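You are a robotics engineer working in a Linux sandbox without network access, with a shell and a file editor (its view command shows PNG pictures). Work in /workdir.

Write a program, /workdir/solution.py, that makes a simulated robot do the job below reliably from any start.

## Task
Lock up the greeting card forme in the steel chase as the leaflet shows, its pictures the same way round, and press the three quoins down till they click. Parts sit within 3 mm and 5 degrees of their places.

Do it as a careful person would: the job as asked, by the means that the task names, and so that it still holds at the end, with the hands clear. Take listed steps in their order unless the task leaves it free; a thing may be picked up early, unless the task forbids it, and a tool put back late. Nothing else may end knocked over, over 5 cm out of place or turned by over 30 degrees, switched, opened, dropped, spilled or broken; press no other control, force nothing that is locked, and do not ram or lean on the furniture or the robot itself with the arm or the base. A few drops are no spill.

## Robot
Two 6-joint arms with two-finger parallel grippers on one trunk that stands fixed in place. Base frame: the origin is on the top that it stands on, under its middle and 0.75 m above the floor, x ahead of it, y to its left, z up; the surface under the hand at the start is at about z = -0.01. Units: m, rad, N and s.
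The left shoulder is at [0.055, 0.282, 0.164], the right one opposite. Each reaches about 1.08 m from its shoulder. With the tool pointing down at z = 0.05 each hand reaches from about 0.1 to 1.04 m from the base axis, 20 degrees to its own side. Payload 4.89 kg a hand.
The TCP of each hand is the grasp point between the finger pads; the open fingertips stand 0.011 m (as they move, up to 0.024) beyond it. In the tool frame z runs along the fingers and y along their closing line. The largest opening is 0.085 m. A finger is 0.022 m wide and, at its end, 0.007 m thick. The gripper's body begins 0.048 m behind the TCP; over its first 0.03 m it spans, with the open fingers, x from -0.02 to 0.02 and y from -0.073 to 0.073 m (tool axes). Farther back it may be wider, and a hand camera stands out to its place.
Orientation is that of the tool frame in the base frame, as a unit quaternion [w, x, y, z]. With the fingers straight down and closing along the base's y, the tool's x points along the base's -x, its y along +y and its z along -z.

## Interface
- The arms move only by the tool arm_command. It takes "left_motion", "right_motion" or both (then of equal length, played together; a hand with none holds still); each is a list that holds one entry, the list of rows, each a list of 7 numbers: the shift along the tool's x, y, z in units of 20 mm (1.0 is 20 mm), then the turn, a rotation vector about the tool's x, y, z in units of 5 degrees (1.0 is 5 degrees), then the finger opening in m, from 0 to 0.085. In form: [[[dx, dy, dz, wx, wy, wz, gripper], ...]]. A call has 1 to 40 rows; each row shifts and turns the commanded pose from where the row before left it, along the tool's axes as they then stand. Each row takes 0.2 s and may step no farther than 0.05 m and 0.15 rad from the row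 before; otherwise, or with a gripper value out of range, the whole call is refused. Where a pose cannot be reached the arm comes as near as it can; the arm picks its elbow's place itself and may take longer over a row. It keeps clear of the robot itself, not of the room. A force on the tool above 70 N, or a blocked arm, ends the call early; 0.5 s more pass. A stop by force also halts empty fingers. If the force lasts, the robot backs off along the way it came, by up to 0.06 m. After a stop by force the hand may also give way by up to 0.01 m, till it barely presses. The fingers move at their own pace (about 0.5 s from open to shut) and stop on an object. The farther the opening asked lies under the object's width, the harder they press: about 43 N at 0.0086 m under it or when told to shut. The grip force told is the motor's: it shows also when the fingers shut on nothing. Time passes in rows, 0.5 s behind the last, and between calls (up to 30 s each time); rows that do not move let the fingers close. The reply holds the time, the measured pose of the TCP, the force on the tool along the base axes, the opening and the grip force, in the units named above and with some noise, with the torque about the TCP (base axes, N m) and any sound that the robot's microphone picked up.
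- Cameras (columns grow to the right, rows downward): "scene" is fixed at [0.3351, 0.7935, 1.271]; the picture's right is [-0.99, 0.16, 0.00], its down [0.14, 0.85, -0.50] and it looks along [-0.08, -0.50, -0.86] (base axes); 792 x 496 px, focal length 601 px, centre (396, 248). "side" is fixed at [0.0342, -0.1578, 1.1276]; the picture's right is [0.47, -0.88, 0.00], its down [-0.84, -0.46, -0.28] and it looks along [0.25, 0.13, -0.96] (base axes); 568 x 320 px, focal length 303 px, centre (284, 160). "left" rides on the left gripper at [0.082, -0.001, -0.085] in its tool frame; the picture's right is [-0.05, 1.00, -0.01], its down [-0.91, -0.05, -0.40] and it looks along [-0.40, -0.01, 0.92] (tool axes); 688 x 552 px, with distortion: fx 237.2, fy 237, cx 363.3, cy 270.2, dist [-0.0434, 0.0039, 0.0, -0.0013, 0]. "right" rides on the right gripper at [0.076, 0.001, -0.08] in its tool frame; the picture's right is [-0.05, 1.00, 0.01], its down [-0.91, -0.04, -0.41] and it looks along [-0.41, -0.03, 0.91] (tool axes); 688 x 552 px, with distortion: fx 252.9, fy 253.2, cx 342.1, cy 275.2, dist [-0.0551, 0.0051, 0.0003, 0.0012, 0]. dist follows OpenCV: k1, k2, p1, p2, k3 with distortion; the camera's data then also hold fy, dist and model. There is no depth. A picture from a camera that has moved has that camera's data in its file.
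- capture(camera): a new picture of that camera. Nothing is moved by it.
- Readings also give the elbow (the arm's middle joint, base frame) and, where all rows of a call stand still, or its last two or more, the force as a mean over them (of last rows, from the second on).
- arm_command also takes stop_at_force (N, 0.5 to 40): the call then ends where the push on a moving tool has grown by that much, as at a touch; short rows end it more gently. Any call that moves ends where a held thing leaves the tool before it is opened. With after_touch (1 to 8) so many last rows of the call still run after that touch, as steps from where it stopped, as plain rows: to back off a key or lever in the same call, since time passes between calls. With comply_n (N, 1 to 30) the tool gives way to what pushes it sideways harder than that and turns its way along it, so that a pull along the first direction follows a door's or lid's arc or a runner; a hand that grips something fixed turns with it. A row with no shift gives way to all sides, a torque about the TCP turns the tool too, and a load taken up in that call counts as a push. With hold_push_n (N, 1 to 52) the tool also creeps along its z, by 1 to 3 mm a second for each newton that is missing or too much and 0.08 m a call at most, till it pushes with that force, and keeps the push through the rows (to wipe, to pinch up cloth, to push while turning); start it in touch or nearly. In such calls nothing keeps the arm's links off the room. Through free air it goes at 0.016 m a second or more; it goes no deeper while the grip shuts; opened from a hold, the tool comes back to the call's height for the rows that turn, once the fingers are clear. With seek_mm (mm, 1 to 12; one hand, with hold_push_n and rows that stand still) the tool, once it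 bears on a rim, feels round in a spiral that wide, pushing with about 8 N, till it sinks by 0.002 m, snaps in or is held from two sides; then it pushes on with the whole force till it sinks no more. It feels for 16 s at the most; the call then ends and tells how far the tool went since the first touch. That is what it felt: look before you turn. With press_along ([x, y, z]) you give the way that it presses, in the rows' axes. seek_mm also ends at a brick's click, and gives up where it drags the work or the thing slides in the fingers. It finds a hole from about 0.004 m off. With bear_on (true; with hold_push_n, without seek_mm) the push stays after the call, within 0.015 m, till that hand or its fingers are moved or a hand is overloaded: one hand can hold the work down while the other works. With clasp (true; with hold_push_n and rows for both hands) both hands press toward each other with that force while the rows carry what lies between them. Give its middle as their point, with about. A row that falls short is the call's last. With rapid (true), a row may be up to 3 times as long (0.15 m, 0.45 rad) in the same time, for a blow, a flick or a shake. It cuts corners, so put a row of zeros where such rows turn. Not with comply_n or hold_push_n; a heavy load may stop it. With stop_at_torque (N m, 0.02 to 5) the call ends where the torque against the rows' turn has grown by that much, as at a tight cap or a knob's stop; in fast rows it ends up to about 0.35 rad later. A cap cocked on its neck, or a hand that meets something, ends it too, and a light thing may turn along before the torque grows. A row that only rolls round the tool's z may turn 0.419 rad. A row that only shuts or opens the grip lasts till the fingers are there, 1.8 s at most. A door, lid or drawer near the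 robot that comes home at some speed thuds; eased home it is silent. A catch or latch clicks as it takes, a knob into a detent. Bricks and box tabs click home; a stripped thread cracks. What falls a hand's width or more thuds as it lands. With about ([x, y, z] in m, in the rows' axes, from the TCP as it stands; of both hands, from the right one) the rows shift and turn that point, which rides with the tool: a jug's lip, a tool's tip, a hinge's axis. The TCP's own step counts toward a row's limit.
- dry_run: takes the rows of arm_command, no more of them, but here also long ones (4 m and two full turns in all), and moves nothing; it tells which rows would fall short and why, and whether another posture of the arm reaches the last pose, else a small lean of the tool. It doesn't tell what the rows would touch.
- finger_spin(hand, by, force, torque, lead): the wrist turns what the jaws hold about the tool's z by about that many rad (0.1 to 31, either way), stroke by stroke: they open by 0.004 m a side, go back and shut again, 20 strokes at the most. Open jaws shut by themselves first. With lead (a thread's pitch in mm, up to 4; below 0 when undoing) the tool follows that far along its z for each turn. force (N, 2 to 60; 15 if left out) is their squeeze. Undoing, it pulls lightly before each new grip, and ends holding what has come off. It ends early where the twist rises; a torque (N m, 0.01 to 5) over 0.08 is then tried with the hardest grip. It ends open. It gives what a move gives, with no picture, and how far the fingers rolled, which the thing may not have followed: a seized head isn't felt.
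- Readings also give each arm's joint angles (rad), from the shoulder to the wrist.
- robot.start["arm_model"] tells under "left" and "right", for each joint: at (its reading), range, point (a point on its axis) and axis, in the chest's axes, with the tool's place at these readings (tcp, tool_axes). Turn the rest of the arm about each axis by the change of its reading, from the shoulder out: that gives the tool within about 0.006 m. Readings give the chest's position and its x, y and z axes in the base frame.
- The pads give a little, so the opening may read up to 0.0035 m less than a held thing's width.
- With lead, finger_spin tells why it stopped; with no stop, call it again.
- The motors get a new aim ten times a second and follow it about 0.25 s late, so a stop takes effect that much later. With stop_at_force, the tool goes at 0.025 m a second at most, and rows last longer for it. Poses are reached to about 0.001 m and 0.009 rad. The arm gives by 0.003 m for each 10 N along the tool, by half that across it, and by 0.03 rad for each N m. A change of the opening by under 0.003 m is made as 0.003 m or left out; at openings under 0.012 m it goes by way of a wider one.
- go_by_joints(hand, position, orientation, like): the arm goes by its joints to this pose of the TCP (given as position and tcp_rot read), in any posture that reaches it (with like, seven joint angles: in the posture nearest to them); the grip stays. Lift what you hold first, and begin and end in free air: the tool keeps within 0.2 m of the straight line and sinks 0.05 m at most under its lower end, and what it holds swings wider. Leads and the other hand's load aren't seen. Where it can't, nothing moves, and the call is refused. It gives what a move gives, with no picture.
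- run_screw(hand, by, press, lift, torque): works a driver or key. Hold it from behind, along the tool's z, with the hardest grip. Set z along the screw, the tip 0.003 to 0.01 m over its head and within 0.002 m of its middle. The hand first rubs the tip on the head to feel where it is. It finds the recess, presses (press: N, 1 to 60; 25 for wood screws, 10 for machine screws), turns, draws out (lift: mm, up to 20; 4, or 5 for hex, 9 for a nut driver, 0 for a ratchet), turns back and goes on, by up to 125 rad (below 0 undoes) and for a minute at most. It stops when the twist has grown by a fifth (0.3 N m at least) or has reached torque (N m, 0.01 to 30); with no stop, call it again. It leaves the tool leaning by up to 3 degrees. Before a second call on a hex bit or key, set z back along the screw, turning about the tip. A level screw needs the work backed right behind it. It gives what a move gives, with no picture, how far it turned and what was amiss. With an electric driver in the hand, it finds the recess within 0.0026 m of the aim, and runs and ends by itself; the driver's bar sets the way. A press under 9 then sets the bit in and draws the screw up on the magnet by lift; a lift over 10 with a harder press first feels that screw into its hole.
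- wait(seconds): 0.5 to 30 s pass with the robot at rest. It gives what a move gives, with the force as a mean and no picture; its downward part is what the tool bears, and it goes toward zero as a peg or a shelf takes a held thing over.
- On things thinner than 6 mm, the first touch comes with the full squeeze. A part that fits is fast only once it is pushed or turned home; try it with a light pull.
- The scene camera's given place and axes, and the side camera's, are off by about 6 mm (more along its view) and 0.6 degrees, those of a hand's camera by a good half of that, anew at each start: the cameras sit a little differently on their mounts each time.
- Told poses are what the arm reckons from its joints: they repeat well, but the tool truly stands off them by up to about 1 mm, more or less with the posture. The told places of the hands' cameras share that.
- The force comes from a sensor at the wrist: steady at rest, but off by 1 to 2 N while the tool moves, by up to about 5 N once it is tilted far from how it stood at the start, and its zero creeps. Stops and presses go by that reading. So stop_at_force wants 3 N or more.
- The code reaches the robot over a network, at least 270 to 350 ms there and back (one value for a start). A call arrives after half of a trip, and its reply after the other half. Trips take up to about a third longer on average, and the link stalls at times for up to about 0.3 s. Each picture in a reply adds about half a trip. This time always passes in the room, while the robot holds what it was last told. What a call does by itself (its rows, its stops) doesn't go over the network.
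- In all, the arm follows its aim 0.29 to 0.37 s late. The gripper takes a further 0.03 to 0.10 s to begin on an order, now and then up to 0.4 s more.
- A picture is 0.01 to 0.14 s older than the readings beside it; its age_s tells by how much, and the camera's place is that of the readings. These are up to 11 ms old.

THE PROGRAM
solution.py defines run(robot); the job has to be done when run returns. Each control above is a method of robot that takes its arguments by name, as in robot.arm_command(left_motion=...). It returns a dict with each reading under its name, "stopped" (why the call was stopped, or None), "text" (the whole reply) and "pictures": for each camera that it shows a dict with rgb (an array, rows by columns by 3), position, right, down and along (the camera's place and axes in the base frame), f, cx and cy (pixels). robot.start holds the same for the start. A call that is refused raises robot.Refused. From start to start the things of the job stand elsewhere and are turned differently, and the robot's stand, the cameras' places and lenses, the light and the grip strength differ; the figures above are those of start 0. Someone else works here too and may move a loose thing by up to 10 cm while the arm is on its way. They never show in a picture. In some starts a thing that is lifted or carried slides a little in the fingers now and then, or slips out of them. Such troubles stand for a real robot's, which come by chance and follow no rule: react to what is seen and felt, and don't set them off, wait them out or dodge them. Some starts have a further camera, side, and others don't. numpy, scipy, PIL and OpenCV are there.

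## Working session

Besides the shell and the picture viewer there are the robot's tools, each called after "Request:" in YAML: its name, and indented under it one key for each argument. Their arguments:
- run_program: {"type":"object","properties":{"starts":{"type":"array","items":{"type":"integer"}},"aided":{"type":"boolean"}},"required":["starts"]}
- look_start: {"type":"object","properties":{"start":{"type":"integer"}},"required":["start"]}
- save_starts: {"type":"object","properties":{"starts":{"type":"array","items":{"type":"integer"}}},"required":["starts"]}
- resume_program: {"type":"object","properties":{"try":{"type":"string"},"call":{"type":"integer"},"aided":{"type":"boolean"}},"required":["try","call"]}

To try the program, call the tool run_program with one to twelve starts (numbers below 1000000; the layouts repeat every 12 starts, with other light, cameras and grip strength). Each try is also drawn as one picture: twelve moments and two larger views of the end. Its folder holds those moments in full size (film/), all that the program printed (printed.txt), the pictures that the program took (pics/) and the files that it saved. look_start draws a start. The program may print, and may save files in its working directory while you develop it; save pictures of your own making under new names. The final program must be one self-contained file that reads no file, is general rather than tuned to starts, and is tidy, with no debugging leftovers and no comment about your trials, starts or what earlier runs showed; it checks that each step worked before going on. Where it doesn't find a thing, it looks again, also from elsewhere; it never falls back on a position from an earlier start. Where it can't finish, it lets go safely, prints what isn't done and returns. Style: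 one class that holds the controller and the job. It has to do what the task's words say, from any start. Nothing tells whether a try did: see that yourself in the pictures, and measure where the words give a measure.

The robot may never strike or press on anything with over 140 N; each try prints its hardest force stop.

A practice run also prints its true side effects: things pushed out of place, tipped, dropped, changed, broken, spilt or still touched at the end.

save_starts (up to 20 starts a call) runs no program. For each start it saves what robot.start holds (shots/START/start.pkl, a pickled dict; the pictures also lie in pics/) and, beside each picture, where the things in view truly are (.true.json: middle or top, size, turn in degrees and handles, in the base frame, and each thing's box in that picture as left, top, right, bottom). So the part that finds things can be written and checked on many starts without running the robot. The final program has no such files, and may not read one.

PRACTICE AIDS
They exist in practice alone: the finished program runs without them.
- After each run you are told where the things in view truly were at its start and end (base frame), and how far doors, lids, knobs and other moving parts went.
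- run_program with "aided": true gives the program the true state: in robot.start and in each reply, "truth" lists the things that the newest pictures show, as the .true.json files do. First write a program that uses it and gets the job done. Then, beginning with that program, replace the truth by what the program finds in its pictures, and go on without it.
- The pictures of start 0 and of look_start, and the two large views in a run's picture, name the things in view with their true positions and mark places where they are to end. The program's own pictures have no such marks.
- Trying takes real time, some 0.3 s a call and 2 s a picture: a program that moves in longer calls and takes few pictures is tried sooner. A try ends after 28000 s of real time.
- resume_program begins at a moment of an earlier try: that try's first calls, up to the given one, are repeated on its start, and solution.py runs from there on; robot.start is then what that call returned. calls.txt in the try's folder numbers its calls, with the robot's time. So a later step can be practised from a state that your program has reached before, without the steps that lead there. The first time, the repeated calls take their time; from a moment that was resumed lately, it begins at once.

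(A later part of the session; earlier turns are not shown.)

Request:
run_program:
  starts: [0,1,2,3,4,5,6,7,8,9,10,11]
  aided: true

```text
start 0: the program ran to its end; ended at 172 s after 71 calls; force stops 0; side effects: none; picture: runs/008_start0/film.png
truly, at the start (base frame, m): long wooden stick middle [0.185, 0.17, -0.001], turned 83.0 degrees; copper lantern die middle [0.237, -0.478, 0.002], turned -96.0 degrees; green spacer middle [0.459, -0.072, 0.0], turned 102.0 degrees; big brass die middle [0.296, -0.325, 0.002], turned -115.0 degrees; green spacer middle [0.229, 0.246, 0.0], turned 175.0 degrees; copper lantern die middle [0.375, -0.179, 0.002], turned -116.0 degrees; long wooden stick middle [0.444, 0.071, -0.001], turned -60.0 degrees; black quad middle [0.339, -0.368, 0.0], turned 80.0 degrees; long brass die middle [0.296, -0.216, 0.002], turned 149.0 degrees; small coin die middle [0.101, -0.001, 0.002], turned -111.0 degrees; black quad middle [0.195, -0.329, 0.0], turned -17.0 degrees; long wooden stick middle [0.226, 0.461, -0.001], turned -82.0 degrees; dark side stick middle [0.5, 0.323, -0.001], turned -74.0 degrees; red spring quoin middle [0.462, -0.325, 0.0], turned -135.0 degrees; red spring quoin middle [0.186, 0.298, 0.0], turned 2.0 degrees; blue spring quoin middle [0.488, -0.26, 0.0], turned 118.0 degrees
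truly, at the end (base frame, m): long wooden stick middle [0.185, 0.17, -0.001], turned 83.0 degrees; copper lantern die middle [0.237, -0.478, 0.002], turned -96.0 degrees; green spacer middle [0.459, -0.072, 0.0], turned 102.0 degrees; big brass die middle [0.296, -0.325, 0.002], turned -115.0 degrees; green spacer middle [0.229, 0.246, 0.0], turned 175.0 degrees; copper lantern die middle [0.375, -0.179, 0.002], turned -116.0 degrees; long wooden stick middle [0.444, 0.071, -0.001], turned -60.0 degrees; black quad middle [0.339, -0.368, 0.0], turned 80.0 degrees; long brass die middle [0.296, -0.216, 0.002], turned 149.0 degrees; small coin die middle [0.101, -0.001, 0.002], turned -111.0 degrees; black quad middle [0.195, -0.329, 0.0], turned -17.0 degrees; long wooden stick middle [0.226, 0.461, -0.001], turned -82.0 degrees; dark side stick middle [0.5, 0.323, -0.001], turned -74.0 degrees; red spring quoin middle [0.462, -0.325, 0.0], turned -135.0 degrees; red spring quoin middle [0.186, 0.298, 0.0], turned 2.0 degrees; blue spring quoin middle [0.488, -0.26, 0.0], turned 118.0 degrees
skip left survey (0.36, -0.36, 0.36)
ERR (array([-2.6,  2.5,  1. ]), array([-0.16, -0.02,  0.33]))
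ERR (array([-5.2,  3. ,  2.6]), array([ 0.  , -0.11,  0.34]))
skip right survey (0.36, 0.36, 0.36)
ERR (array([-6.9,  1.4,  4.2]), array([ 0.07, -0.14,  0.4 ]))
ERR (array([-4.1,  2.2,  3.9]), array([0.57, 0.23, 0.38]))
ERR (array([-4.9,  2.4,  3.6]), array([ 0.15, -0.13,  0.2 ]))
ERR (array([-5. ,  2.4,  3.4]), array([ 0.31, -0.05,  0.35]))
ERR (array([-4.8,  3.1,  3.5]), array([0.34, 0.03, 0.29]))
ERR (array([-4.7,  2.6,  3.6]), array([ 0.36, -0.07,  0.27]))
ERR (array([-4.3,  2.8,  3.1]), array([0.45, 0.15, 0.18]))
ERR (array([-4.6,  2.4, -0.3]), array([0.33, 0.14, 0.18]))
ERR (array([-5.9,  2.1,  0.2]), array([0.25, 0.07, 0.35]))
ERR (array([-3.6,  2.5, -1.7]), array([ 0.31, -0.19,  0.04]))
ERR (array([-3.2,  2.5, -1.5]), array([ 0.23, -0.02,  0.02]))
ERR (array([-5.6,  2.6,  1.4]), array([ 0.11, -0.12,  0.07]))
ERR (array([-4.6,  2.3, -1.5]), array([0.35, 0.08, 0.27]))
ERR (array([-3.6,  3.1, -2.5]), array([ 0.41, -0.08,  0.18]))
ERR (array([-2.3,  1.4, -5.8]), array([ 0.41, -0.01,  0.1 ]))

start 1: the program ran to its end; ended at 174 s after 71 calls; force stops 0; side effects: none; picture: runs/008_start1/film.png
truly, at the start (base frame, m): long wooden stick middle [0.242, -0.389, -0.001], turned 91.0 degrees; copper lantern die middle [0.402, -0.236, 0.002], turned 64.0 degrees; green spacer middle [0.133, -0.31, 0.0], turned 150.0 degrees; big brass die middle [0.004, -0.192, 0.002], turned 82.0 degrees; green spacer middle [-0.073, -0.347, 0.0], turned 118.0 degrees; copper lantern die middle [0.165, -0.361, 0.002], turned -126.0 degrees; long wooden stick middle [0.125, 0.011, -0.001], turned 64.0 degrees; black quad middle [0.349, 0.091, 0.0], turned 62.0 degrees; long brass die middle [0.511, 0.254, 0.002], turned 3.0 degrees; small coin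 die middle [0.15, 0.141, 0.002], turned 78.0 degrees; black quad middle [0.076, -0.107, 0.0], turned 119.0 degrees; long wooden stick middle [0.545, 0.128, -0.001], turned -168.0 degrees; dark side stick middle [0.261, 0.126, -0.001], turned 151.0 degrees; red spring quoin middle [0.249, 0.289, 0.0], turned 76.0 degrees; red spring quoin middle [0.362, -0.293, 0.0], turned 18.0 degrees; blue spring quoin middle [0.084, -0.193, 0.0], turned -13.0 degrees
truly, at the end (base frame, m): long wooden stick middle [0.242, -0.389, -0.001], turned 91.0 degrees; copper lantern die middle [0.402, -0.236, 0.002], turned 64.0 degrees; green spacer middle [0.133, -0.31, 0.0], turned 150.0 degrees; big brass die middle [0.004, -0.192, 0.002], turned 82.0 degrees; green spacer middle [-0.073, -0.347, 0.0], turned 118.0 degrees; copper lantern die middle [0.165, -0.361, 0.002], turned -126.0 degrees; long wooden stick middle [0.125, 0.011, -0.001], turned 64.0 degrees; black quad middle [0.349, 0.091, 0.0], turned 62.0 degrees; long brass die middle [0.511, 0.254, 0.002], turned 3.0 degrees; small coin die middle [0.15, 0.141, 0.002], turned 78.0 degrees; black quad middle [0.076, -0.107, 0.0], turned 119.0 degrees; long wooden stick middle [0.545, 0.128, -0.001], turned -168.0 degrees; dark side stick middle [0.261, 0.126, -0.001], turned 151.0 degrees; red spring quoin middle [0.249, 0.289, 0.0], turned 76.0 degrees; red spring quoin middle [0.362, -0.293, 0.0], turned 18.0 degrees; blue spring quoin middle [0.084, -0.193, 0.0], turned -13.0 degrees
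skip left survey (0.36, -0.36, 0.36)
ERR (array([-1.2,  1. , -2.8]), array([-0.46,  0.23,  0.  ]))
skip right survey (0.36, 0.36, 0.36)
ERR (array([-1.2,  0.5, -3.2]), array([-0.25,  0.33,  0.04]))

start 2: the program ran to its end; ended at 188 s after 73 calls; force stops 0; side effects: none; picture: runs/008_start2/film.png
truly, at the start (base frame, m): long wooden stick middle [0.203, 0.23, 0.002], turned -68.0 degrees; copper lantern die middle [0.226, 0.4, 0.005], turned 102.0 degrees; green spacer middle [0.313, -0.276, 0.003], turned 49.0 degrees; big brass die middle [0.108, -0.298, 0.005], turned -53.0 degrees; green spacer middle [0.362, -0.217, 0.003], turned 68.0 degrees; copper lantern die middle [0.256, -0.203, 0.005], turned -119.0 degrees; long wooden stick middle [0.389, 0.181, 0.002], turned 166.0 degrees; black quad middle [0.15, 0.371, 0.003], turned 103.0 degrees; long brass die middle [0.075, -0.176, 0.005], turned 144.0 degrees; small coin die middle [0.333, -0.456, 0.005], turned 157.0 degrees; black quad middle [0.387, -0.153, 0.003], turned 144.0 degrees; long wooden stick middle [0.346, 0.403, 0.002], turned 41.0 degrees; dark side stick middle [0.254, 0.263, 0.002], turned -1.0 degrees; red spring quoin middle [0.065, 0.276, 0.003], turned 50.0 degrees; red spring quoin middle [0.382, 0.106, 0.003], turned -93.0 degrees; blue spring quoin middle [0.418, -0.022, 0.003], turned 84.0 degrees
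truly, at the end (base frame, m): long wooden stick middle [0.203, 0.23, 0.002], turned -68.0 degrees; copper lantern die middle [0.226, 0.4, 0.005], turned 102.0 degrees; green spacer middle [0.313, -0.276, 0.003], turned 49.0 degrees; big brass die middle [0.108, -0.298, 0.005], turned -53.0 degrees; green spacer middle [0.362, -0.217, 0.003], turned 68.0 degrees; copper lantern die middle [0.256, -0.203, 0.005], turned -119.0 degrees; long wooden stick middle [0.389, 0.181, 0.002], turned 166.0 degrees; black quad middle [0.15, 0.371, 0.003], turned 103.0 degrees; long brass die middle [0.075, -0.176, 0.005], turned 144.0 degrees; small coin die middle [0.333, -0.456, 0.005], turned 157.0 degrees; black quad middle [0.387, -0.153, 0.003], turned 144.0 degrees; long wooden stick middle [0.346, 0.403, 0.002], turned 41.0 degrees; dark side stick middle [0.254, 0.263, 0.002], turned -1.0 degrees; red spring quoin middle [0.065, 0.276, 0.003], turned 50.0 degrees; red spring quoin middle [0.382, 0.106, 0.003], turned -93.0 degrees; blue spring quoin middle [0.418, -0.022, 0.003], turned 84.0 degrees
skip left survey (0.36, -0.36, 0.36)
skip right survey (0.36, 0.36, 0.36)

start 3: the program ran to its end; ended at 189 s after 73 calls; force stops 0; side effects: none; picture: runs/008_start3/film.png
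truly, at the start (base frame, m): long wooden stick middle [0.406, 0.143, 0.002], turned -111.0 degrees; copper lantern die middle [0.22, -0.321, 0.005], turned -1.0 degrees; green spacer middle [0.45, 0.046, 0.003], turned 22.0 degrees; big brass die middle [-0.001, -0.229, 0.005], turned 74.0 degrees; green spacer middle [0.328, 0.026, 0.003], turned -61.0 degrees; copper lantern die middle [0.363, -0.292, 0.005], turned 130.0 degrees; long wooden stick middle [0.172, 0.288, 0.002], turned -158.0 degrees; black quad middle [0.329, -0.402, 0.003], turned 130.0 degrees; long brass die middle [0.263, -0.489, 0.005], turned 103.0 degrees; small coin die middle [0.448, -0.508, 0.005], turned -50.0 degrees; black quad middle [0.312, 0.36, 0.003], turned -145.0 degrees; long wooden stick middle [0.432, 0.321, 0.002], turned 111.0 degrees; dark side stick middle [0.154, -0.017, 0.002], turned -44.0 degrees; red spring quoin middle [0.154, -0.494, 0.003], turned -158.0 degrees; red spring quoin middle [0.2, 0.178, 0.003], turned 87.0 degrees; blue spring quoin middle [0.139, -0.168, 0.003], turned -27.0 degrees
truly, at the end (base frame, m): long wooden stick middle [0.406, 0.143, 0.002], turned -111.0 degrees; copper lantern die middle [0.22, -0.321, 0.005], turned -1.0 degrees; green spacer middle [0.45, 0.046, 0.003], turned 22.0 degrees; big brass die middle [-0.001, -0.229, 0.005], turned 74.0 degrees; green spacer middle [0.328, 0.026, 0.003], turned -61.0 degrees; copper lantern die middle [0.363, -0.292, 0.005], turned 130.0 degrees; long wooden stick middle [0.172, 0.288, 0.002], turned -158.0 degrees; black quad middle [0.329, -0.402, 0.003], turned 130.0 degrees; long brass die middle [0.263, -0.489, 0.005], turned 103.0 degrees; small coin die middle [0.448,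 -0.508, 0.005], turned -50.0 degrees; black quad middle [0.312, 0.36, 0.003], turned -145.0 degrees; long wooden stick middle [0.432, 0.321, 0.002], turned 111.0 degrees; dark side stick middle [0.154, -0.017, 0.002], turned -44.0 degrees; red spring quoin middle [0.154, -0.494, 0.003], turned -158.0 degrees; red spring quoin middle [0.2, 0.178, 0.003], turned 87.0 degrees; blue spring quoin middle [0.139, -0.168, 0.003], turned -27.0 degrees
skip left survey (0.36, -0.36, 0.36)
ERR (array([-1.5,  1.7, -2.2]), array([-0.23, -0.11,  0.  ]))
skip right survey (0.36, 0.36, 0.36)
ERR (array([ 3.4, -0.4,  3. ]), array([-0.07, -0.32,  0.25]))

start 4: the program ran to its end; ended at 164 s after 70 calls; force stops 0; side effects: none; picture: runs/008_start4/film.png
truly, at the start (base frame, m): long wooden stick middle [0.307, 0.357, 0.007], turned 108.0 degrees; copper lantern die middle [0.334, -0.328, 0.01], turned -111.0 degrees; green spacer middle [0.473, 0.12, 0.008], turned -55.0 degrees; big brass die middle [0.371, -0.086, 0.01], turned 42.0 degrees; green spacer middle [0.397, 0.258, 0.008], turned -23.0 degrees; copper lantern die middle [0.267, -0.203, 0.01], turned 74.0 degrees; long wooden stick middle [0.407, 0.568, 0.007], turned -15.0 degrees; black quad middle [0.491, 0.416, 0.008], turned -36.0 degrees; long brass die middle [0.467, 0.066, 0.01], turned -168.0 degrees; small coin die middle [0.037, -0.112, 0.01], turned -129.0 degrees; black quad middle [0.305, -0.068, 0.008], turned 87.0 degrees; long wooden stick middle [0.093, 0.239, 0.007], turned 77.0 degrees; dark side stick middle [0.251, -0.116, 0.007], turned 80.0 degrees; red spring quoin middle [0.552, 0.199, 0.008], turned 86.0 degrees; red spring quoin middle [0.376, -0.198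, 0.008], turned 170.0 degrees; blue spring quoin middle [0.187, 0.189, 0.008], turned 7.0 degrees
truly, at the end (base frame, m): long wooden stick middle [0.307, 0.357, 0.007], turned 108.0 degrees; copper lantern die middle [0.334, -0.328, 0.01], turned -111.0 degrees; green spacer middle [0.473, 0.12, 0.008], turned -55.0 degrees; big brass die middle [0.371, -0.086, 0.01], turned 42.0 degrees; green spacer middle [0.397, 0.258, 0.008], turned -23.0 degrees; copper lantern die middle [0.267, -0.203, 0.01], turned 74.0 degrees; long wooden stick middle [0.407, 0.568, 0.007], turned -15.0 degrees; black quad middle [0.491, 0.416, 0.008], turned -36.0 degrees; long brass die middle [0.467, 0.066, 0.01], turned -168.0 degrees; small coin die middle [0.037, -0.112, 0.01], turned -129.0 degrees; black quad middle [0.305, -0.068, 0.008], turned 87.0 degrees; long wooden stick middle [0.093, 0.239, 0.007], turned 77.0 degrees; dark side stick middle [0.251, -0.116, 0.007], turned 80.0 degrees; red spring quoin middle [0.552, 0.199, 0.008], turned 86.0 degrees; red spring quoin middle [0.376, -0.198, 0.008], turned 170.0 degrees; blue spring quoin middle [0.187, 0.189, 0.008], turned 7.0 degrees
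skip left survey (0.36, -0.36, 0.36)
ERR (array([-2.2,  2.8, -2. ]), array([-0.04,  0.32,  0.08]))
ERR (array([-4.2,  2.3, -1.9]), array([-0.34, -0.34,  0.11]))
skip right survey (0.36, 0.36, 0.36)
ERR (array([-5.3,  1.5, -2. ]), array([0.  , 0.  , 0.14]))
ERR (array([-4.4,  2. , -1.7]), array([0.19, 0.43, 0.05]))
ERR (array([-4.4,  2.8, -2. ]), array([-0.11,  0.14,  0.26]))
ERR (array([-4.5,  2.4, -1.8]), array([0.17, 0.03, 0.08]))
ERR (array([-4.4,  2.5, -1.8]), array([0.01, 0.11, 0.27]))
ERR (array([-4.4,  2. , -2.4]), array([ 0.01, -0.16,  0.06]))
ERR (array([-4.8,  1.5, -2.5]), array([-0.01, -0.11,  0.15]))
ERR (array([-4.7,  2.1, -0.2]), array([0.01, 0.11, 0.04]))
ERR (array([-5.4,  1.8, -0.3]), array([ 0.07, -0.09,  0.09]))
ERR (array([-4.5,  2.2, -0.2]), array([ 0.25,  0.21, -0.1 ]))
ERR (array([-4.7,  1.9,  0.3]), array([-0.11,  0.01,  0.02]))
ERR (array([-5.2,  1.6,  0.7]), array([-0.01,  0.26,  0.1 ]))
ERR (array([-5.9,  2.2,  0.4]), array([0.07, 0.34, 0.27]))
ERR (array([-3.7,  2.1,  0.3]), array([0.09, 0.06, 0.32]))

start 5: the program ran to its end; ended at 167 s after 70 calls; force stops 0; side effects: none; picture: runs/008_start5/film.png
truly, at the start (base frame, m): long wooden stick middle [0.261, 0.172, 0.004], turned -95.0 degrees; copper lantern die middle [0.373, -0.293, 0.007], turned 100.0 degrees; green spacer middle [0.221, -0.296, 0.005], turned -11.0 degrees; big brass die middle [0.279, -0.242, 0.007], turned -5.0 degrees; green spacer middle [0.125, 0.18, 0.005], turned 116.0 degrees; copper lantern die middle [0.331, 0.305, 0.007], turned -180.0 degrees; long wooden stick middle [0.181, 0.305, 0.004], turned 98.0 degrees; black quad middle [0.204, -0.422, 0.005], turned 139.0 degrees; long brass die middle [0.02, -0.214, 0.007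], turned -8.0 degrees; small coin die middle [0.516, -0.025, 0.007], turned -36.0 degrees; black quad middle [0.394, -0.104, 0.005], turned 160.0 degrees; long wooden stick middle [0.408, 0.128, 0.004], turned -32.0 degrees; dark side stick middle [0.186, -0.021, 0.004], turned -166.0 degrees; red spring quoin middle [0.4, -0.483, 0.005], turned -148.0 degrees; red spring quoin middle [0.132, -0.13, 0.005], turned 77.0 degrees; blue spring quoin middle [0.479, -0.055, 0.005], turned -124.0 degrees
truly, at the end (base frame, m): long wooden stick middle [0.261, 0.172, 0.004], turned -95.0 degrees; copper lantern die middle [0.373, -0.293, 0.007], turned 100.0 degrees; green spacer middle [0.221, -0.296, 0.005], turned -11.0 degrees; big brass die middle [0.279, -0.242, 0.007], turned -5.0 degrees; green spacer middle [0.125, 0.18, 0.005], turned 116.0 degrees; copper lantern die middle [0.331, 0.305, 0.007], turned -180.0 degrees; long wooden stick middle [0.181, 0.305, 0.004], turned 98.0 degrees; black quad middle [0.204, -0.422, 0.005], turned 139.0 degrees; long brass die middle [0.02, -0.214, 0.007], turned -8.0 degrees; small coin die middle [0.516, -0.025, 0.007], turned -36.0 degrees; black quad middle [0.394, -0.104, 0.005], turned 160.0 degrees; long wooden stick middle [0.408, 0.128, 0.004], turned -32.0 degrees; dark side stick middle [0.186, -0.021, 0.004], turned -166.0 degrees; red spring quoin middle [0.4, -0.483, 0.005], turned -148.0 degrees; red spring quoin middle [0.132, -0.13, 0.005], turned 77.0 degrees; blue spring quoin middle [0.479, -0.055, 0.005], turned -124.0 degrees
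skip left survey (0.36, -0.36, 0.36)
ERR (array([-3.8, -2.1,  0.2]), array([-0.1 ,  0.06,  0.16]))
ERR (array([-3.2,  1.2,  0.2]), array([-0.23,  0.11, -0.  ]))
skip right survey (0.36, 0.36, 0.36)
ERR (array([-4.6,  0.2,  0. ]), array([-0.04, -0.11,  0.29]))
ERR (array([-3.1,  0.7, -0.3]), array([-0.11,  0.12,  0.17]))
ERR (array([-3.2,  0.9,  0.5]), array([ 0.2 , -0.3 , -0.02]))
ERR (array([-2.8,  1.3,  1. ]), array([-0.34,  0.13,  0.17]))
ERR (array([-3. ,  0.6,  0. ]), array([-0.12, -0.11,  0.06]))
ERR (array([-3.1,  0.7, -0.1]), array([-0.19, -0.37, -0.11]))
ERR (array([-2.9,  1.1, -0. ]), array([-0.22, -0.05,  0.02]))
ERR (array([-3.3,  1. ,  0.5]), array([0.  , 0.16, 0.16]))
ERR (array([-3. ,  0.6,  0.3]), array([ 0.05, -0.25, -0.07]))
ERR (array([-3.1, -0.4,  0.7]), array([ 0.24, -0.09, -0.13]))

start 6: the program ran to its end; ended at 170 s after 71 calls; force stops 0; side effects: none; picture: runs/008_start6/film.png
truly, at the start (base frame, m): long wooden stick middle [0.15, -0.093, -0.001], turned -106.0 degrees; copper lantern die middle [0.134, 0.185, 0.002], turned 176.0 degrees; green spacer middle [0.278, -0.285, 0.0], turned 120.0 degrees; big brass die middle [0.35, -0.456, 0.002], turned -37.0 degrees; green spacer middle [0.204, -0.268, 0.0], turned 96.0 degrees; copper lantern die middle [0.319, 0.156, 0.002], turned 115.0 degrees; long wooden stick middle [0.415, 0.285, -0.001], turned -93.0 degrees; black quad middle [0.463, -0.097, 0.0], turned -116.0 degrees; long brass die middle [0.37, -0.227, 0.002], turned 68.0 degrees; small coin die middle [0.447, -0.347, 0.002], turned -107.0 degrees; black quad middle [0.465, -0.202, 0.0], turned 14.0 degrees; long wooden stick middle [0.332, 0.349, -0.001], turned -53.0 degrees; dark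 side stick middle [0.456, 0.071, -0.001], turned 163.0 degrees; red spring quoin middle [0.441, -0.022, 0.0], turned 174.0 degrees; red spring quoin middle [0.457, -0.405, 0.0], turned -67.0 degrees; blue spring quoin middle [0.41, 0.14, 0.0], turned -95.0 degrees
truly, at the end (base frame, m): long wooden stick middle [0.15, -0.093, -0.001], turned -106.0 degrees; copper lantern die middle [0.134, 0.185, 0.002], turned 176.0 degrees; green spacer middle [0.278, -0.285, 0.0], turned 120.0 degrees; big brass die middle [0.35, -0.456, 0.002], turned -37.0 degrees; green spacer middle [0.204, -0.268, 0.0], turned 96.0 degrees; copper lantern die middle [0.319, 0.156, 0.002], turned 115.0 degrees; long wooden stick middle [0.415, 0.285, -0.001], turned -93.0 degrees; black quad middle [0.463, -0.097, 0.0], turned -116.0 degrees; long brass die middle [0.37, -0.227, 0.002], turned 68.0 degrees; small coin die middle [0.447, -0.347, 0.002], turned -107.0 degrees; black quad middle [0.465, -0.202, 0.0], turned 14.0 degrees; long wooden stick middle [0.332, 0.349, -0.001], turned -53.0 degrees; dark side stick middle [0.456, 0.071, -0.001], turned 163.0 degrees; red spring quoin middle [0.441, -0.022, 0.0], turned 174.0 degrees; red spring quoin middle [0.457, -0.405, 0.0], turned -67.0 degrees; blue spring quoin middle [0.41, 0.14, 0.0], turned -95.0 degrees
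skip left survey (0.36, -0.36, 0.36)
ERR (array([ 3.2,  0.9, -2.5]), array([-0.29,  0.19, -0.19]))
ERR (array([-2.2,  0.9, -2.3]), array([-0.34, -0.23,  0.34]))
skip right survey (0.36, 0.36, 0.36)
ERR (array([-2.3,  0.1, -2.5]), array([-0.29, -0.15,  0.29]))
ERR (array([-2. ,  0.3, -2.7]), array([-0.1 ,  0.23,  0.09]))
ERR (array([-2.1,  0.1, -2.3]), array([-0.15,  0.23,  0.22]))
ERR (array([-2.1,  0.6, -2.3]), array([-0.  , -0.19, -0.  ]))
ERR (array([-2.3,  1. , -2.6]), array([-0.  ,  0.11, -0.  ]))
ERR (array([-2.1,  0.2, -2.5]), array([-0.06, -0.1 ,  0.11]))
ERR (array([-2.4,  0.5, -2.8]), array([0.11, 0.12, 0.23]))
ERR (array([-3.6,  0.5, -0.3]), array([-0.01, -0.23, -0.01]))
ERR (array([-3.6,  0.9, -0.4]), array([-0.23, -0.1 ,  0.41]))
ERR (array([-3.4,  0.9,  0.4]), array([ 0.13, -0.22,  0.  ]))

start 7: the program ran to its end; ended at 170 s after 72 calls; force stops 0; side effects: none; picture: runs/008_start7/film.png
truly, at the start (base frame, m): long wooden stick middle [0.342, 0.251, -0.001], turned 85.0 degrees; copper lantern die middle [0.117, 0.101, 0.002], turned 92.0 degrees; green spacer middle [0.138, -0.113, 0.0], turned 33.0 degrees; big brass die middle [0.092, 0.295, 0.002], turned -129.0 degrees; green spacer middle [0.03, 0.193, 0.0], turned 12.0 degrees; copper lantern die middle [0.241, -0.518, 0.002], turned -28.0 degrees; long wooden stick middle [0.185, 0.243, -0.001], turned -98.0 degrees; black quad middle [0.186, -0.328, 0.0], turned 144.0 degrees; long brass die middle [0.225, 0.154, 0.002], turned 88.0 degrees; small coin die middle [0.237, -0.399, 0.002], turned -149.0 degrees; black quad middle [0.392, 0.039, 0.0], turned 136.0 degrees; long wooden stick middle [0.448, 0.224, -0.001], turned 131.0 degrees; dark side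 stick middle [0.363, -0.207, -0.001], turned 121.0 degrees; red spring quoin middle [0.318, -0.307, 0.0], turned 113.0 degrees; red spring quoin middle [0.249, 0.282, 0.0], turned -61.0 degrees; blue spring quoin middle [0.182, -0.207, 0.0], turned -92.0 degrees
truly, at the end (base frame, m): long wooden stick middle [0.342, 0.251, -0.001], turned 85.0 degrees; copper lantern die middle [0.117, 0.101, 0.002], turned 92.0 degrees; green spacer middle [0.138, -0.113, 0.0], turned 33.0 degrees; big brass die middle [0.092, 0.295, 0.002], turned -129.0 degrees; green spacer middle [0.03, 0.193, 0.0], turned 12.0 degrees; copper lantern die middle [0.241, -0.518, 0.002], turned -28.0 degrees; long wooden stick middle [0.185, 0.243, -0.001], turned -98.0 degrees; black quad middle [0.186, -0.328, 0.0], turned 144.0 degrees; long brass die middle [0.225, 0.154, 0.002], turned 88.0 degrees; small coin die middle [0.237, -0.399, 0.002], turned -149.0 degrees; black quad middle [0.392, 0.039, 0.0], turned 136.0 degrees; long wooden stick middle [0.448, 0.224, -0.001], turned 131.0 degrees; dark side stick middle [0.363, -0.207, -0.001], turned 121.0 degrees; red spring quoin middle [0.318, -0.307, 0.0], turned 113.0 degrees; red spring quoin middle [0.249, 0.282, 0.0], turned -61.0 degrees; blue spring quoin middle [0.182, -0.207, 0.0], turned -92.0 degrees
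skip left survey (0.36, -0.36, 0.36)
ERR (array([-4.6, -2.4, -0.8]), array([-0.12, -0.19,  0.06]))
ERR (array([ 3.5, -1.5,  1.1]), array([-0.23, -0.23,  0.  ]))
skip right survey (0.36, 0.36, 0.36)
ERR (array([ 4.6, -1.3,  1.6]), array([0.  , 0.  , 0.04]))
ERR (array([ 4.2, -1.3,  1. ]), array([ 0.22, -0.13, -0.03]))
ERR (array([ 3.8, -1.7,  1.7]), array([ 0.1 , -0.  ,  0.05]))
ERR (array([ 2.7, -1. ,  1.2]), array([ 0.07, -0.21, -0.16]))
ERR (array([ 3.3, -1.2,  1.2]), array([-0.11, -0.  ,  0.  ]))
ERR (array([ 3.2, -1.1,  1.3]), array([ 0.03, -0.16, -0.06]))
ERR (array([ 3.4, -1.1,  1.8]), array([0.  , 0.11, 0.11]))
ERR (array([ 2.9, -1.2,  0.9]), array([-0.26, -0.23, -0.11]))
ERR (array([ 3.3, -1.4,  0.2]), array([ 0.09, -0.24, -0.38]))
ERR (array([ 3. , -1.5,  0.1]), array([ 0.04, -0.41,  0.13]))
ERR (array([ 3.6, -1.8,  0.2]), array([ 0.11, -0.12,  0.05]))
ERR (array([ 3.5, -1.3, -0.3]), array([-0.26,  0.02,  0.17]))
ERR (array([ 3.4, -1.1, -0. ]), array([-0.  , -0.16,  0.06]))
ERR (array([ 3.3, -0.5, -1.2]), array([0.23, 0.28, 0.1 ]))

start 8: the program ran to its end; ended at 164 s after 71 calls; force stops 0; side effects: none; picture: runs/008_start8/film.png
truly, at the start (base frame, m): long wooden stick middle [0.045, -0.109, 0.0], turned -144.0 degrees; copper lantern die middle [0.411, -0.286, 0.004], turned 171.0 degrees; green spacer middle [0.322, -0.441, 0.001], turned -85.0 degrees; big brass die middle [0.374, -0.582, 0.004], turned 26.0 degrees; green spacer middle [0.407, -0.349, 0.001], turned -168.0 degrees; copper lantern die middle [0.392, -0.144, 0.004], turned 5.0 degrees; long wooden stick middle [0.164, 0.082, 0.0], turned -33.0 degrees; black quad middle [0.098, -0.306, 0.001], turned 165.0 degrees; long brass die middle [0.339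, -0.351, 0.004], turned 142.0 degrees; small coin die middle [0.207, -0.364, 0.004], turned 123.0 degrees; black quad middle [0.229, -0.437, 0.001], turned -169.0 degrees; long wooden stick middle [0.271, 0.133, 0.0], turned 94.0 degrees; dark side stick middle [0.173, -0.199, 0.0], turned -173.0 degrees; red spring quoin middle [0.226, 0.344, 0.002], turned -108.0 degrees; red spring quoin middle [0.463, 0.045, 0.002], turned 59.0 degrees; blue spring quoin middle [0.346, 0.119, 0.002], turned -174.0 degrees
truly, at the end (base frame, m): long wooden stick middle [0.045, -0.109, 0.0], turned -144.0 degrees; copper lantern die middle [0.411, -0.286, 0.004], turned 171.0 degrees; green spacer middle [0.322, -0.441, 0.001], turned -85.0 degrees; big brass die middle [0.374, -0.582, 0.004], turned 26.0 degrees; green spacer middle [0.407, -0.349, 0.001], turned -168.0 degrees; copper lantern die middle [0.392, -0.144, 0.004], turned 5.0 degrees; long wooden stick middle [0.164, 0.082, 0.0], turned -33.0 degrees; black quad middle [0.098, -0.306, 0.001], turned 165.0 degrees; long brass die middle [0.339, -0.351, 0.004], turned 142.0 degrees; small coin die middle [0.207, -0.364, 0.004], turned 123.0 degrees; black quad middle [0.229, -0.437, 0.001], turned -169.0 degrees; long wooden stick middle [0.271, 0.133, 0.0], turned 94.0 degrees; dark side stick middle [0.173, -0.199, 0.0], turned -173.0 degrees; red spring quoin middle [0.226, 0.344, 0.002], turned -108.0 degrees; red spring quoin middle [0.463, 0.045, 0.002], turned 59.0 degrees; blue spring quoin middle [0.346, 0.119, 0.002], turned -174.0 degrees
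skip left survey (0.36, -0.36, 0.36)
ERR (array([ 1.1, -0.5,  3.3]), array([ 0.13, -0.22,  0.06]))
ERR (array([-3.2,  1.9, -1.1]), array([-0.27,  0.21,  0.33]))
ERR (array([-5.7,  2.9, -1.7]), array([-0.34,  0.23,  0.34]))
skip right survey (0.36, 0.36, 0.36)
ERR (array([-7.8,  0.5, -1.3]), array([0.04, 0.11, 0.4 ]))
ERR (array([-5.8,  1.2, -0.6]), array([-0.11,  0.23,  0.26]))
ERR (array([-5.9,  0.9, -1.2]), array([-0.26,  0.3 ,  0.43]))
ERR (array([-4.9,  1.6, -0.7]), array([-0.08,  0.11,  0.39]))
ERR (array([-5.1,  1.4, -0.5]), array([-0.02,  0.34,  0.29]))
ERR (array([-4.9,  1.8, -0.3]), array([0.  , 0.  , 0.58]))
ERR (array([-5.9,  1.3,  0.3]), array([0.1 , 0.23, 0.41]))
ERR (array([-5.8,  1. , -0.4]), array([0.22, 0.24, 0.29]))
ERR (array([-4.9,  0.5,  0.8]), array([0.23, 0.01, 0.57]))
ERR (array([-2.7,  2. ,  1.1]), array([0.32, 0.18, 0.43]))
ERR (array([-1.5,  2.6,  0.4]), array([-0.27,  0.17,  0.6 ]))
ERR (array([-8.7, -0. ,  1.2]), array([-0.3 ,  0.21,  0.59]))
ERR (array([-4.6,  3.2,  0.6]), array([0.02, 0.23, 0.4 ]))
ERR (array([-3.5,  3.2,  0.6]), array([-0.13,  0.1 ,  0.74]))
ERR (array([ 3.7, -1.1,  1.2]), array([0.1 , 0.06, 0.61]))

start 9: the program ran to its end; ended at 179 s after 71 calls; force stops 0; side effects: none; picture: runs/008_start9/film.png
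truly, at the start (base frame, m): long wooden stick middle [0.479, 0.3, 0.0], turned -4.0 degrees; copper lantern die middle [0.183, -0.356, 0.003], turned -121.0 degrees; green spacer middle [0.53, -0.253, 0.001], turned -173.0 degrees; big brass die middle [0.151, -0.223, 0.003], turned -91.0 degrees; green spacer middle [0.325, 0.154, 0.001], turned -123.0 degrees; copper lantern die middle [0.307, -0.221, 0.003], turned -109.0 degrees; long wooden stick middle [0.337, 0.458, 0.0], turned 142.0 degrees; black quad middle [0.325, 0.244, 0.001], turned -167.0 degrees; long brass die middle [0.354, -0.3, 0.003], turned 177.0 degrees; small coin die middle [0.12, 0.043, 0.003], turned 28.0 degrees; black quad middle [0.235, 0.101, 0.001], turned 124.0 degrees; long wooden stick middle [0.446, 0.169, 0.0], turned -68.0 degrees; dark side stick middle [0.196, 0.297, 0.0], turned 155.0 degrees; red spring quoin middle [0.376, -0.418, 0.001], turned 132.0 degrees; red spring quoin middle [0.478, -0.185, 0.001], turned 94.0 degrees; blue spring quoin middle [0.201, -0.432, 0.001], turned -161.0 degrees
truly, at the end (base frame, m): long wooden stick middle [0.479, 0.3, 0.0], turned -4.0 degrees; copper lantern die middle [0.183, -0.356, 0.003], turned -121.0 degrees; green spacer middle [0.53, -0.253, 0.001], turned -173.0 degrees; big brass die middle [0.151, -0.223, 0.003], turned -91.0 degrees; green spacer middle [0.325, 0.154, 0.001], turned -123.0 degrees; copper lantern die middle [0.307, -0.221, 0.003], turned -109.0 degrees; long wooden stick middle [0.337, 0.458, 0.0], turned 142.0 degrees; black quad middle [0.325, 0.244, 0.001], turned -167.0 degrees; long brass die middle [0.354, -0.3, 0.003], turned 177.0 degrees; small coin die middle [0.12, 0.043, 0.003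], turned 28.0 degrees; black quad middle [0.235, 0.101, 0.001], turned 124.0 degrees; long wooden stick middle [0.446, 0.169, 0.0], turned -68.0 degrees; dark side stick middle [0.196, 0.297, 0.0], turned 155.0 degrees; red spring quoin middle [0.376, -0.418, 0.001], turned 132.0 degrees; red spring quoin middle [0.478, -0.185, 0.001], turned 94.0 degrees; blue spring quoin middle [0.201, -0.432, 0.001], turned -161.0 degrees
skip left survey (0.36, -0.36, 0.36)
ERR (array([-4.5, -0.9, -0.2]), array([-0.03, -0.25,  0.47]))
skip right survey (0.36, 0.36, 0.36)
ERR (array([ 4.6,  0.2, -0.9]), array([-0.11,  0.04, -0.22]))
ERR (array([ 3.1, -1.3, -0.5]), array([ 0.13,  0.22, -0.38]))
ERR (array([ 3.7, -1.6, -1. ]), array([-0.15,  0.02, -0.53]))
ERR (array([ 2.9, -1.1, -1.1]), array([-0.1 , -0.2 , -0.24]))
ERR (array([ 3.3, -1.3, -1.2]), array([-0.11, -0.11, -0.34]))
ERR (array([ 2.9, -2. , -0.3]), array([ 0.12, -0.22, -0.15]))
ERR (array([ 3.7, -1.6, -0.2]), array([-0.23, -0.11, -0.34]))
ERR (array([ 3.2, -1.9, -0.3]), array([-0.11, -0.11, -0.34]))
ERR (array([ 4.2, -0.4, -0.3]), array([-0.33, -0.08, -0.23]))
ERR (array([ 4.2, -0.9, -0.1]), array([-0.36, -0.01, -0.35]))
ERR (array([ 2.4, -2.2,  0.8]), array([ 0.24, -0.09,  0.  ]))
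ERR (array([ 4.1, -0.4, -0.3]), array([-0.39, -0.25, -0.16]))
ERR (array([-1.9,  1.7,  2.7]), array([ 0.  ,  0.  , -0.16]))

start 10: the program ran to its end; ended at 162 s after 70 calls; force stops 0; side effects: none; picture: runs/008_start10/film.png
truly, at the start (base frame, m): long wooden stick middle [0.185, 0.271, 0.006], turned -117.0 degrees; copper lantern die middle [0.401, -0.177, 0.009], turned -152.0 degrees; green spacer middle [0.235, 0.46, 0.007], turned 62.0 degrees; big brass die middle [0.392, 0.272, 0.009], turned 125.0 degrees; green spacer middle [0.394, 0.009, 0.007], turned 25.0 degrees; copper lantern die middle [0.252, -0.164, 0.009], turned 179.0 degrees; long wooden stick middle [0.485, 0.432, 0.006], turned 76.0 degrees; black quad middle [0.349, -0.141, 0.007], turned 57.0 degrees; long brass die middle [0.053, 0.28, 0.009], turned 95.0 degrees; small coin die middle [0.163, -0.143, 0.009], turned -166.0 degrees; black quad middle [0.309, -0.331, 0.007], turned 7.0 degrees; long wooden stick middle [0.435, 0.172, 0.006], turned 68.0 degrees; dark side stick middle [0.43, -0.071, 0.006], turned 107.0 degrees; red spring quoin middle [0.097, 0.079, 0.007], turned -82.0 degrees; red spring quoin middle [0.061, -0.164, 0.007], turned 8.0 degrees; blue spring quoin middle [0.296, 0.352, 0.007], turned 19.0 degrees
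truly, at the end (base frame, m): long wooden stick middle [0.185, 0.271, 0.006], turned -117.0 degrees; copper lantern die middle [0.401, -0.177, 0.009], turned -152.0 degrees; green spacer middle [0.235, 0.46, 0.007], turned 62.0 degrees; big brass die middle [0.392, 0.272, 0.009], turned 125.0 degrees; green spacer middle [0.394, 0.009, 0.007], turned 25.0 degrees; copper lantern die middle [0.252, -0.164, 0.009], turned 179.0 degrees; long wooden stick middle [0.485, 0.432, 0.006], turned 76.0 degrees; black quad middle [0.349, -0.141, 0.007], turned 57.0 degrees; long brass die middle [0.053, 0.28, 0.009], turned 95.0 degrees; small coin die middle [0.163, -0.143, 0.009], turned -166.0 degrees; black quad middle [0.309, -0.331, 0.007], turned 7.0 degrees; long wooden stick middle [0.435, 0.172, 0.006], turned 68.0 degrees; dark side stick middle [0.43, -0.071, 0.006], turned 107.0 degrees; red spring quoin middle [0.097, 0.079, 0.007], turned -82.0 degrees; red spring quoin middle [0.061, -0.164, 0.007], turned 8.0 degrees; blue spring quoin middle [0.296, 0.352, 0.007], turned 19.0 degrees
skip left survey (0.36, -0.36, 0.36)
ERR (array([0.9, 1.1, 2.7]), array([-0.34, -0.11,  0.11]))
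skip right survey (0.36, 0.36, 0.36)
ERR (array([1.8, 1.3, 2.8]), array([ 0.14,  0.07, -0.07]))
ERR (array([1.5, 0.3, 2.8]), array([ 0.23,  0.1 , -0.14]))
ERR (array([1.1, 1.1, 2.6]), array([ 0.17,  0.05, -0.09]))
ERR (array([2. , 1.1, 2.2]), array([ 0.11,  0.12, -0.12]))
ERR (array([ 3.4, -0.6, -3.6]), array([0.35, 0.09, 0.35]))

start 11: the program ran to its end; ended at 165 s after 71 calls; force stops 0; side effects: none; picture: runs/008_start11/film.png
truly, at the start (base frame, m): long wooden stick middle [0.352, 0.212, 0.003], turned -162.0 degrees; copper lantern die middle [0.146, 0.232, 0.006], turned 118.0 degrees; green spacer middle [0.108, -0.255, 0.004], turned 77.0 degrees; big brass die middle [0.442, -0.327, 0.006], turned -40.0 degrees; green spacer middle [0.197, -0.256, 0.004], turned -82.0 degrees; copper lantern die middle [0.301, -0.559, 0.006], turned -132.0 degrees; long wooden stick middle [0.343, 0.082, 0.003], turned -97.0 degrees; black quad middle [0.439, -0.103, 0.004], turned -119.0 degrees; long brass die middle [0.516, -0.276, 0.006], turned 72.0 degrees; small coin die middle [0.286, -0.274, 0.006], turned 179.0 degrees; black quad middle [0.344, -0.482, 0.004], turned -135.0 degrees; long wooden stick middle [0.165, 0.013, 0.003], turned 96.0 degrees; dark side stick middle [0.109, -0.11, 0.003], turned -17.0 degrees; red spring quoin middle [0.195, 0.144, 0.004], turned 48.0 degrees; red spring quoin middle [0.416, -0.206, 0.004], turned -107.0 degrees; blue spring quoin middle [0.434, 0.315, 0.004], turned 110.0 degrees
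truly, at the end (base frame, m): long wooden stick middle [0.352, 0.212, 0.003], turned -162.0 degrees; copper lantern die middle [0.146, 0.232, 0.006], turned 118.0 degrees; green spacer middle [0.108, -0.255, 0.004], turned 77.0 degrees; big brass die middle [0.442, -0.327, 0.006], turned -40.0 degrees; green spacer middle [0.197, -0.256, 0.004], turned -82.0 degrees; copper lantern die middle [0.301, -0.559, 0.006], turned -132.0 degrees; long wooden stick middle [0.343, 0.082, 0.003], turned -97.0 degrees; black quad middle [0.439, -0.103, 0.004], turned -119.0 degrees; long brass die middle [0.516, -0.276, 0.006], turned 72.0 degrees; small coin die middle [0.286, -0.274, 0.006], turned 179.0 degrees; black quad middle [0.344, -0.482, 0.004], turned -135.0 degrees; long wooden stick middle [0.165, 0.013, 0.003], turned 96.0 degrees; dark side stick middle [0.109, -0.11, 0.003], turned -17.0 degrees; red spring quoin middle [0.195, 0.144, 0.004], turned 48.0 degrees; red spring quoin middle [0.416, -0.206, 0.004], turned -107.0 degrees; blue spring quoin middle [0.434, 0.315, 0.004], turned 110.0 degrees
skip left survey (0.36, -0.36, 0.36)
ERR (array([ 6.2,  1.3, -3.1]), array([-0.23,  0.28, -0.  ]))
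skip right survey (0.36, 0.36, 0.36)
ERR (array([-1.2,  0.3,  3.2]), array([-0.04, -0.11,  0.29]))
ERR (array([-0.5,  0.4,  3.3]), array([ 0.  , -0.12,  0.15]))
ERR (array([-0.3,  0.2,  3. ]), array([0.34, 0.02, 0.06]))
ERR (array([-0.3,  0.1,  3. ]), array([ 0.23, -0.28, -0.19]))
ERR (array([-0.2,  0.6,  3.1]), array([ 0.12, -0.11,  0.06]))
ERR (array([ 0.2,  0.5, -4. ]), array([ 0.29,  0.19, -0.16]))
```

```bash
cd /workdir; ls runs
```

```text
002_start4
003_start0
004_start0
005_start0
006_start0
007_start0
008_start0
008_start1
008_start10
008_start11
008_start2
008_start3
008_start4
008_start5
008_start6
008_start7
008_start8
008_start9
```

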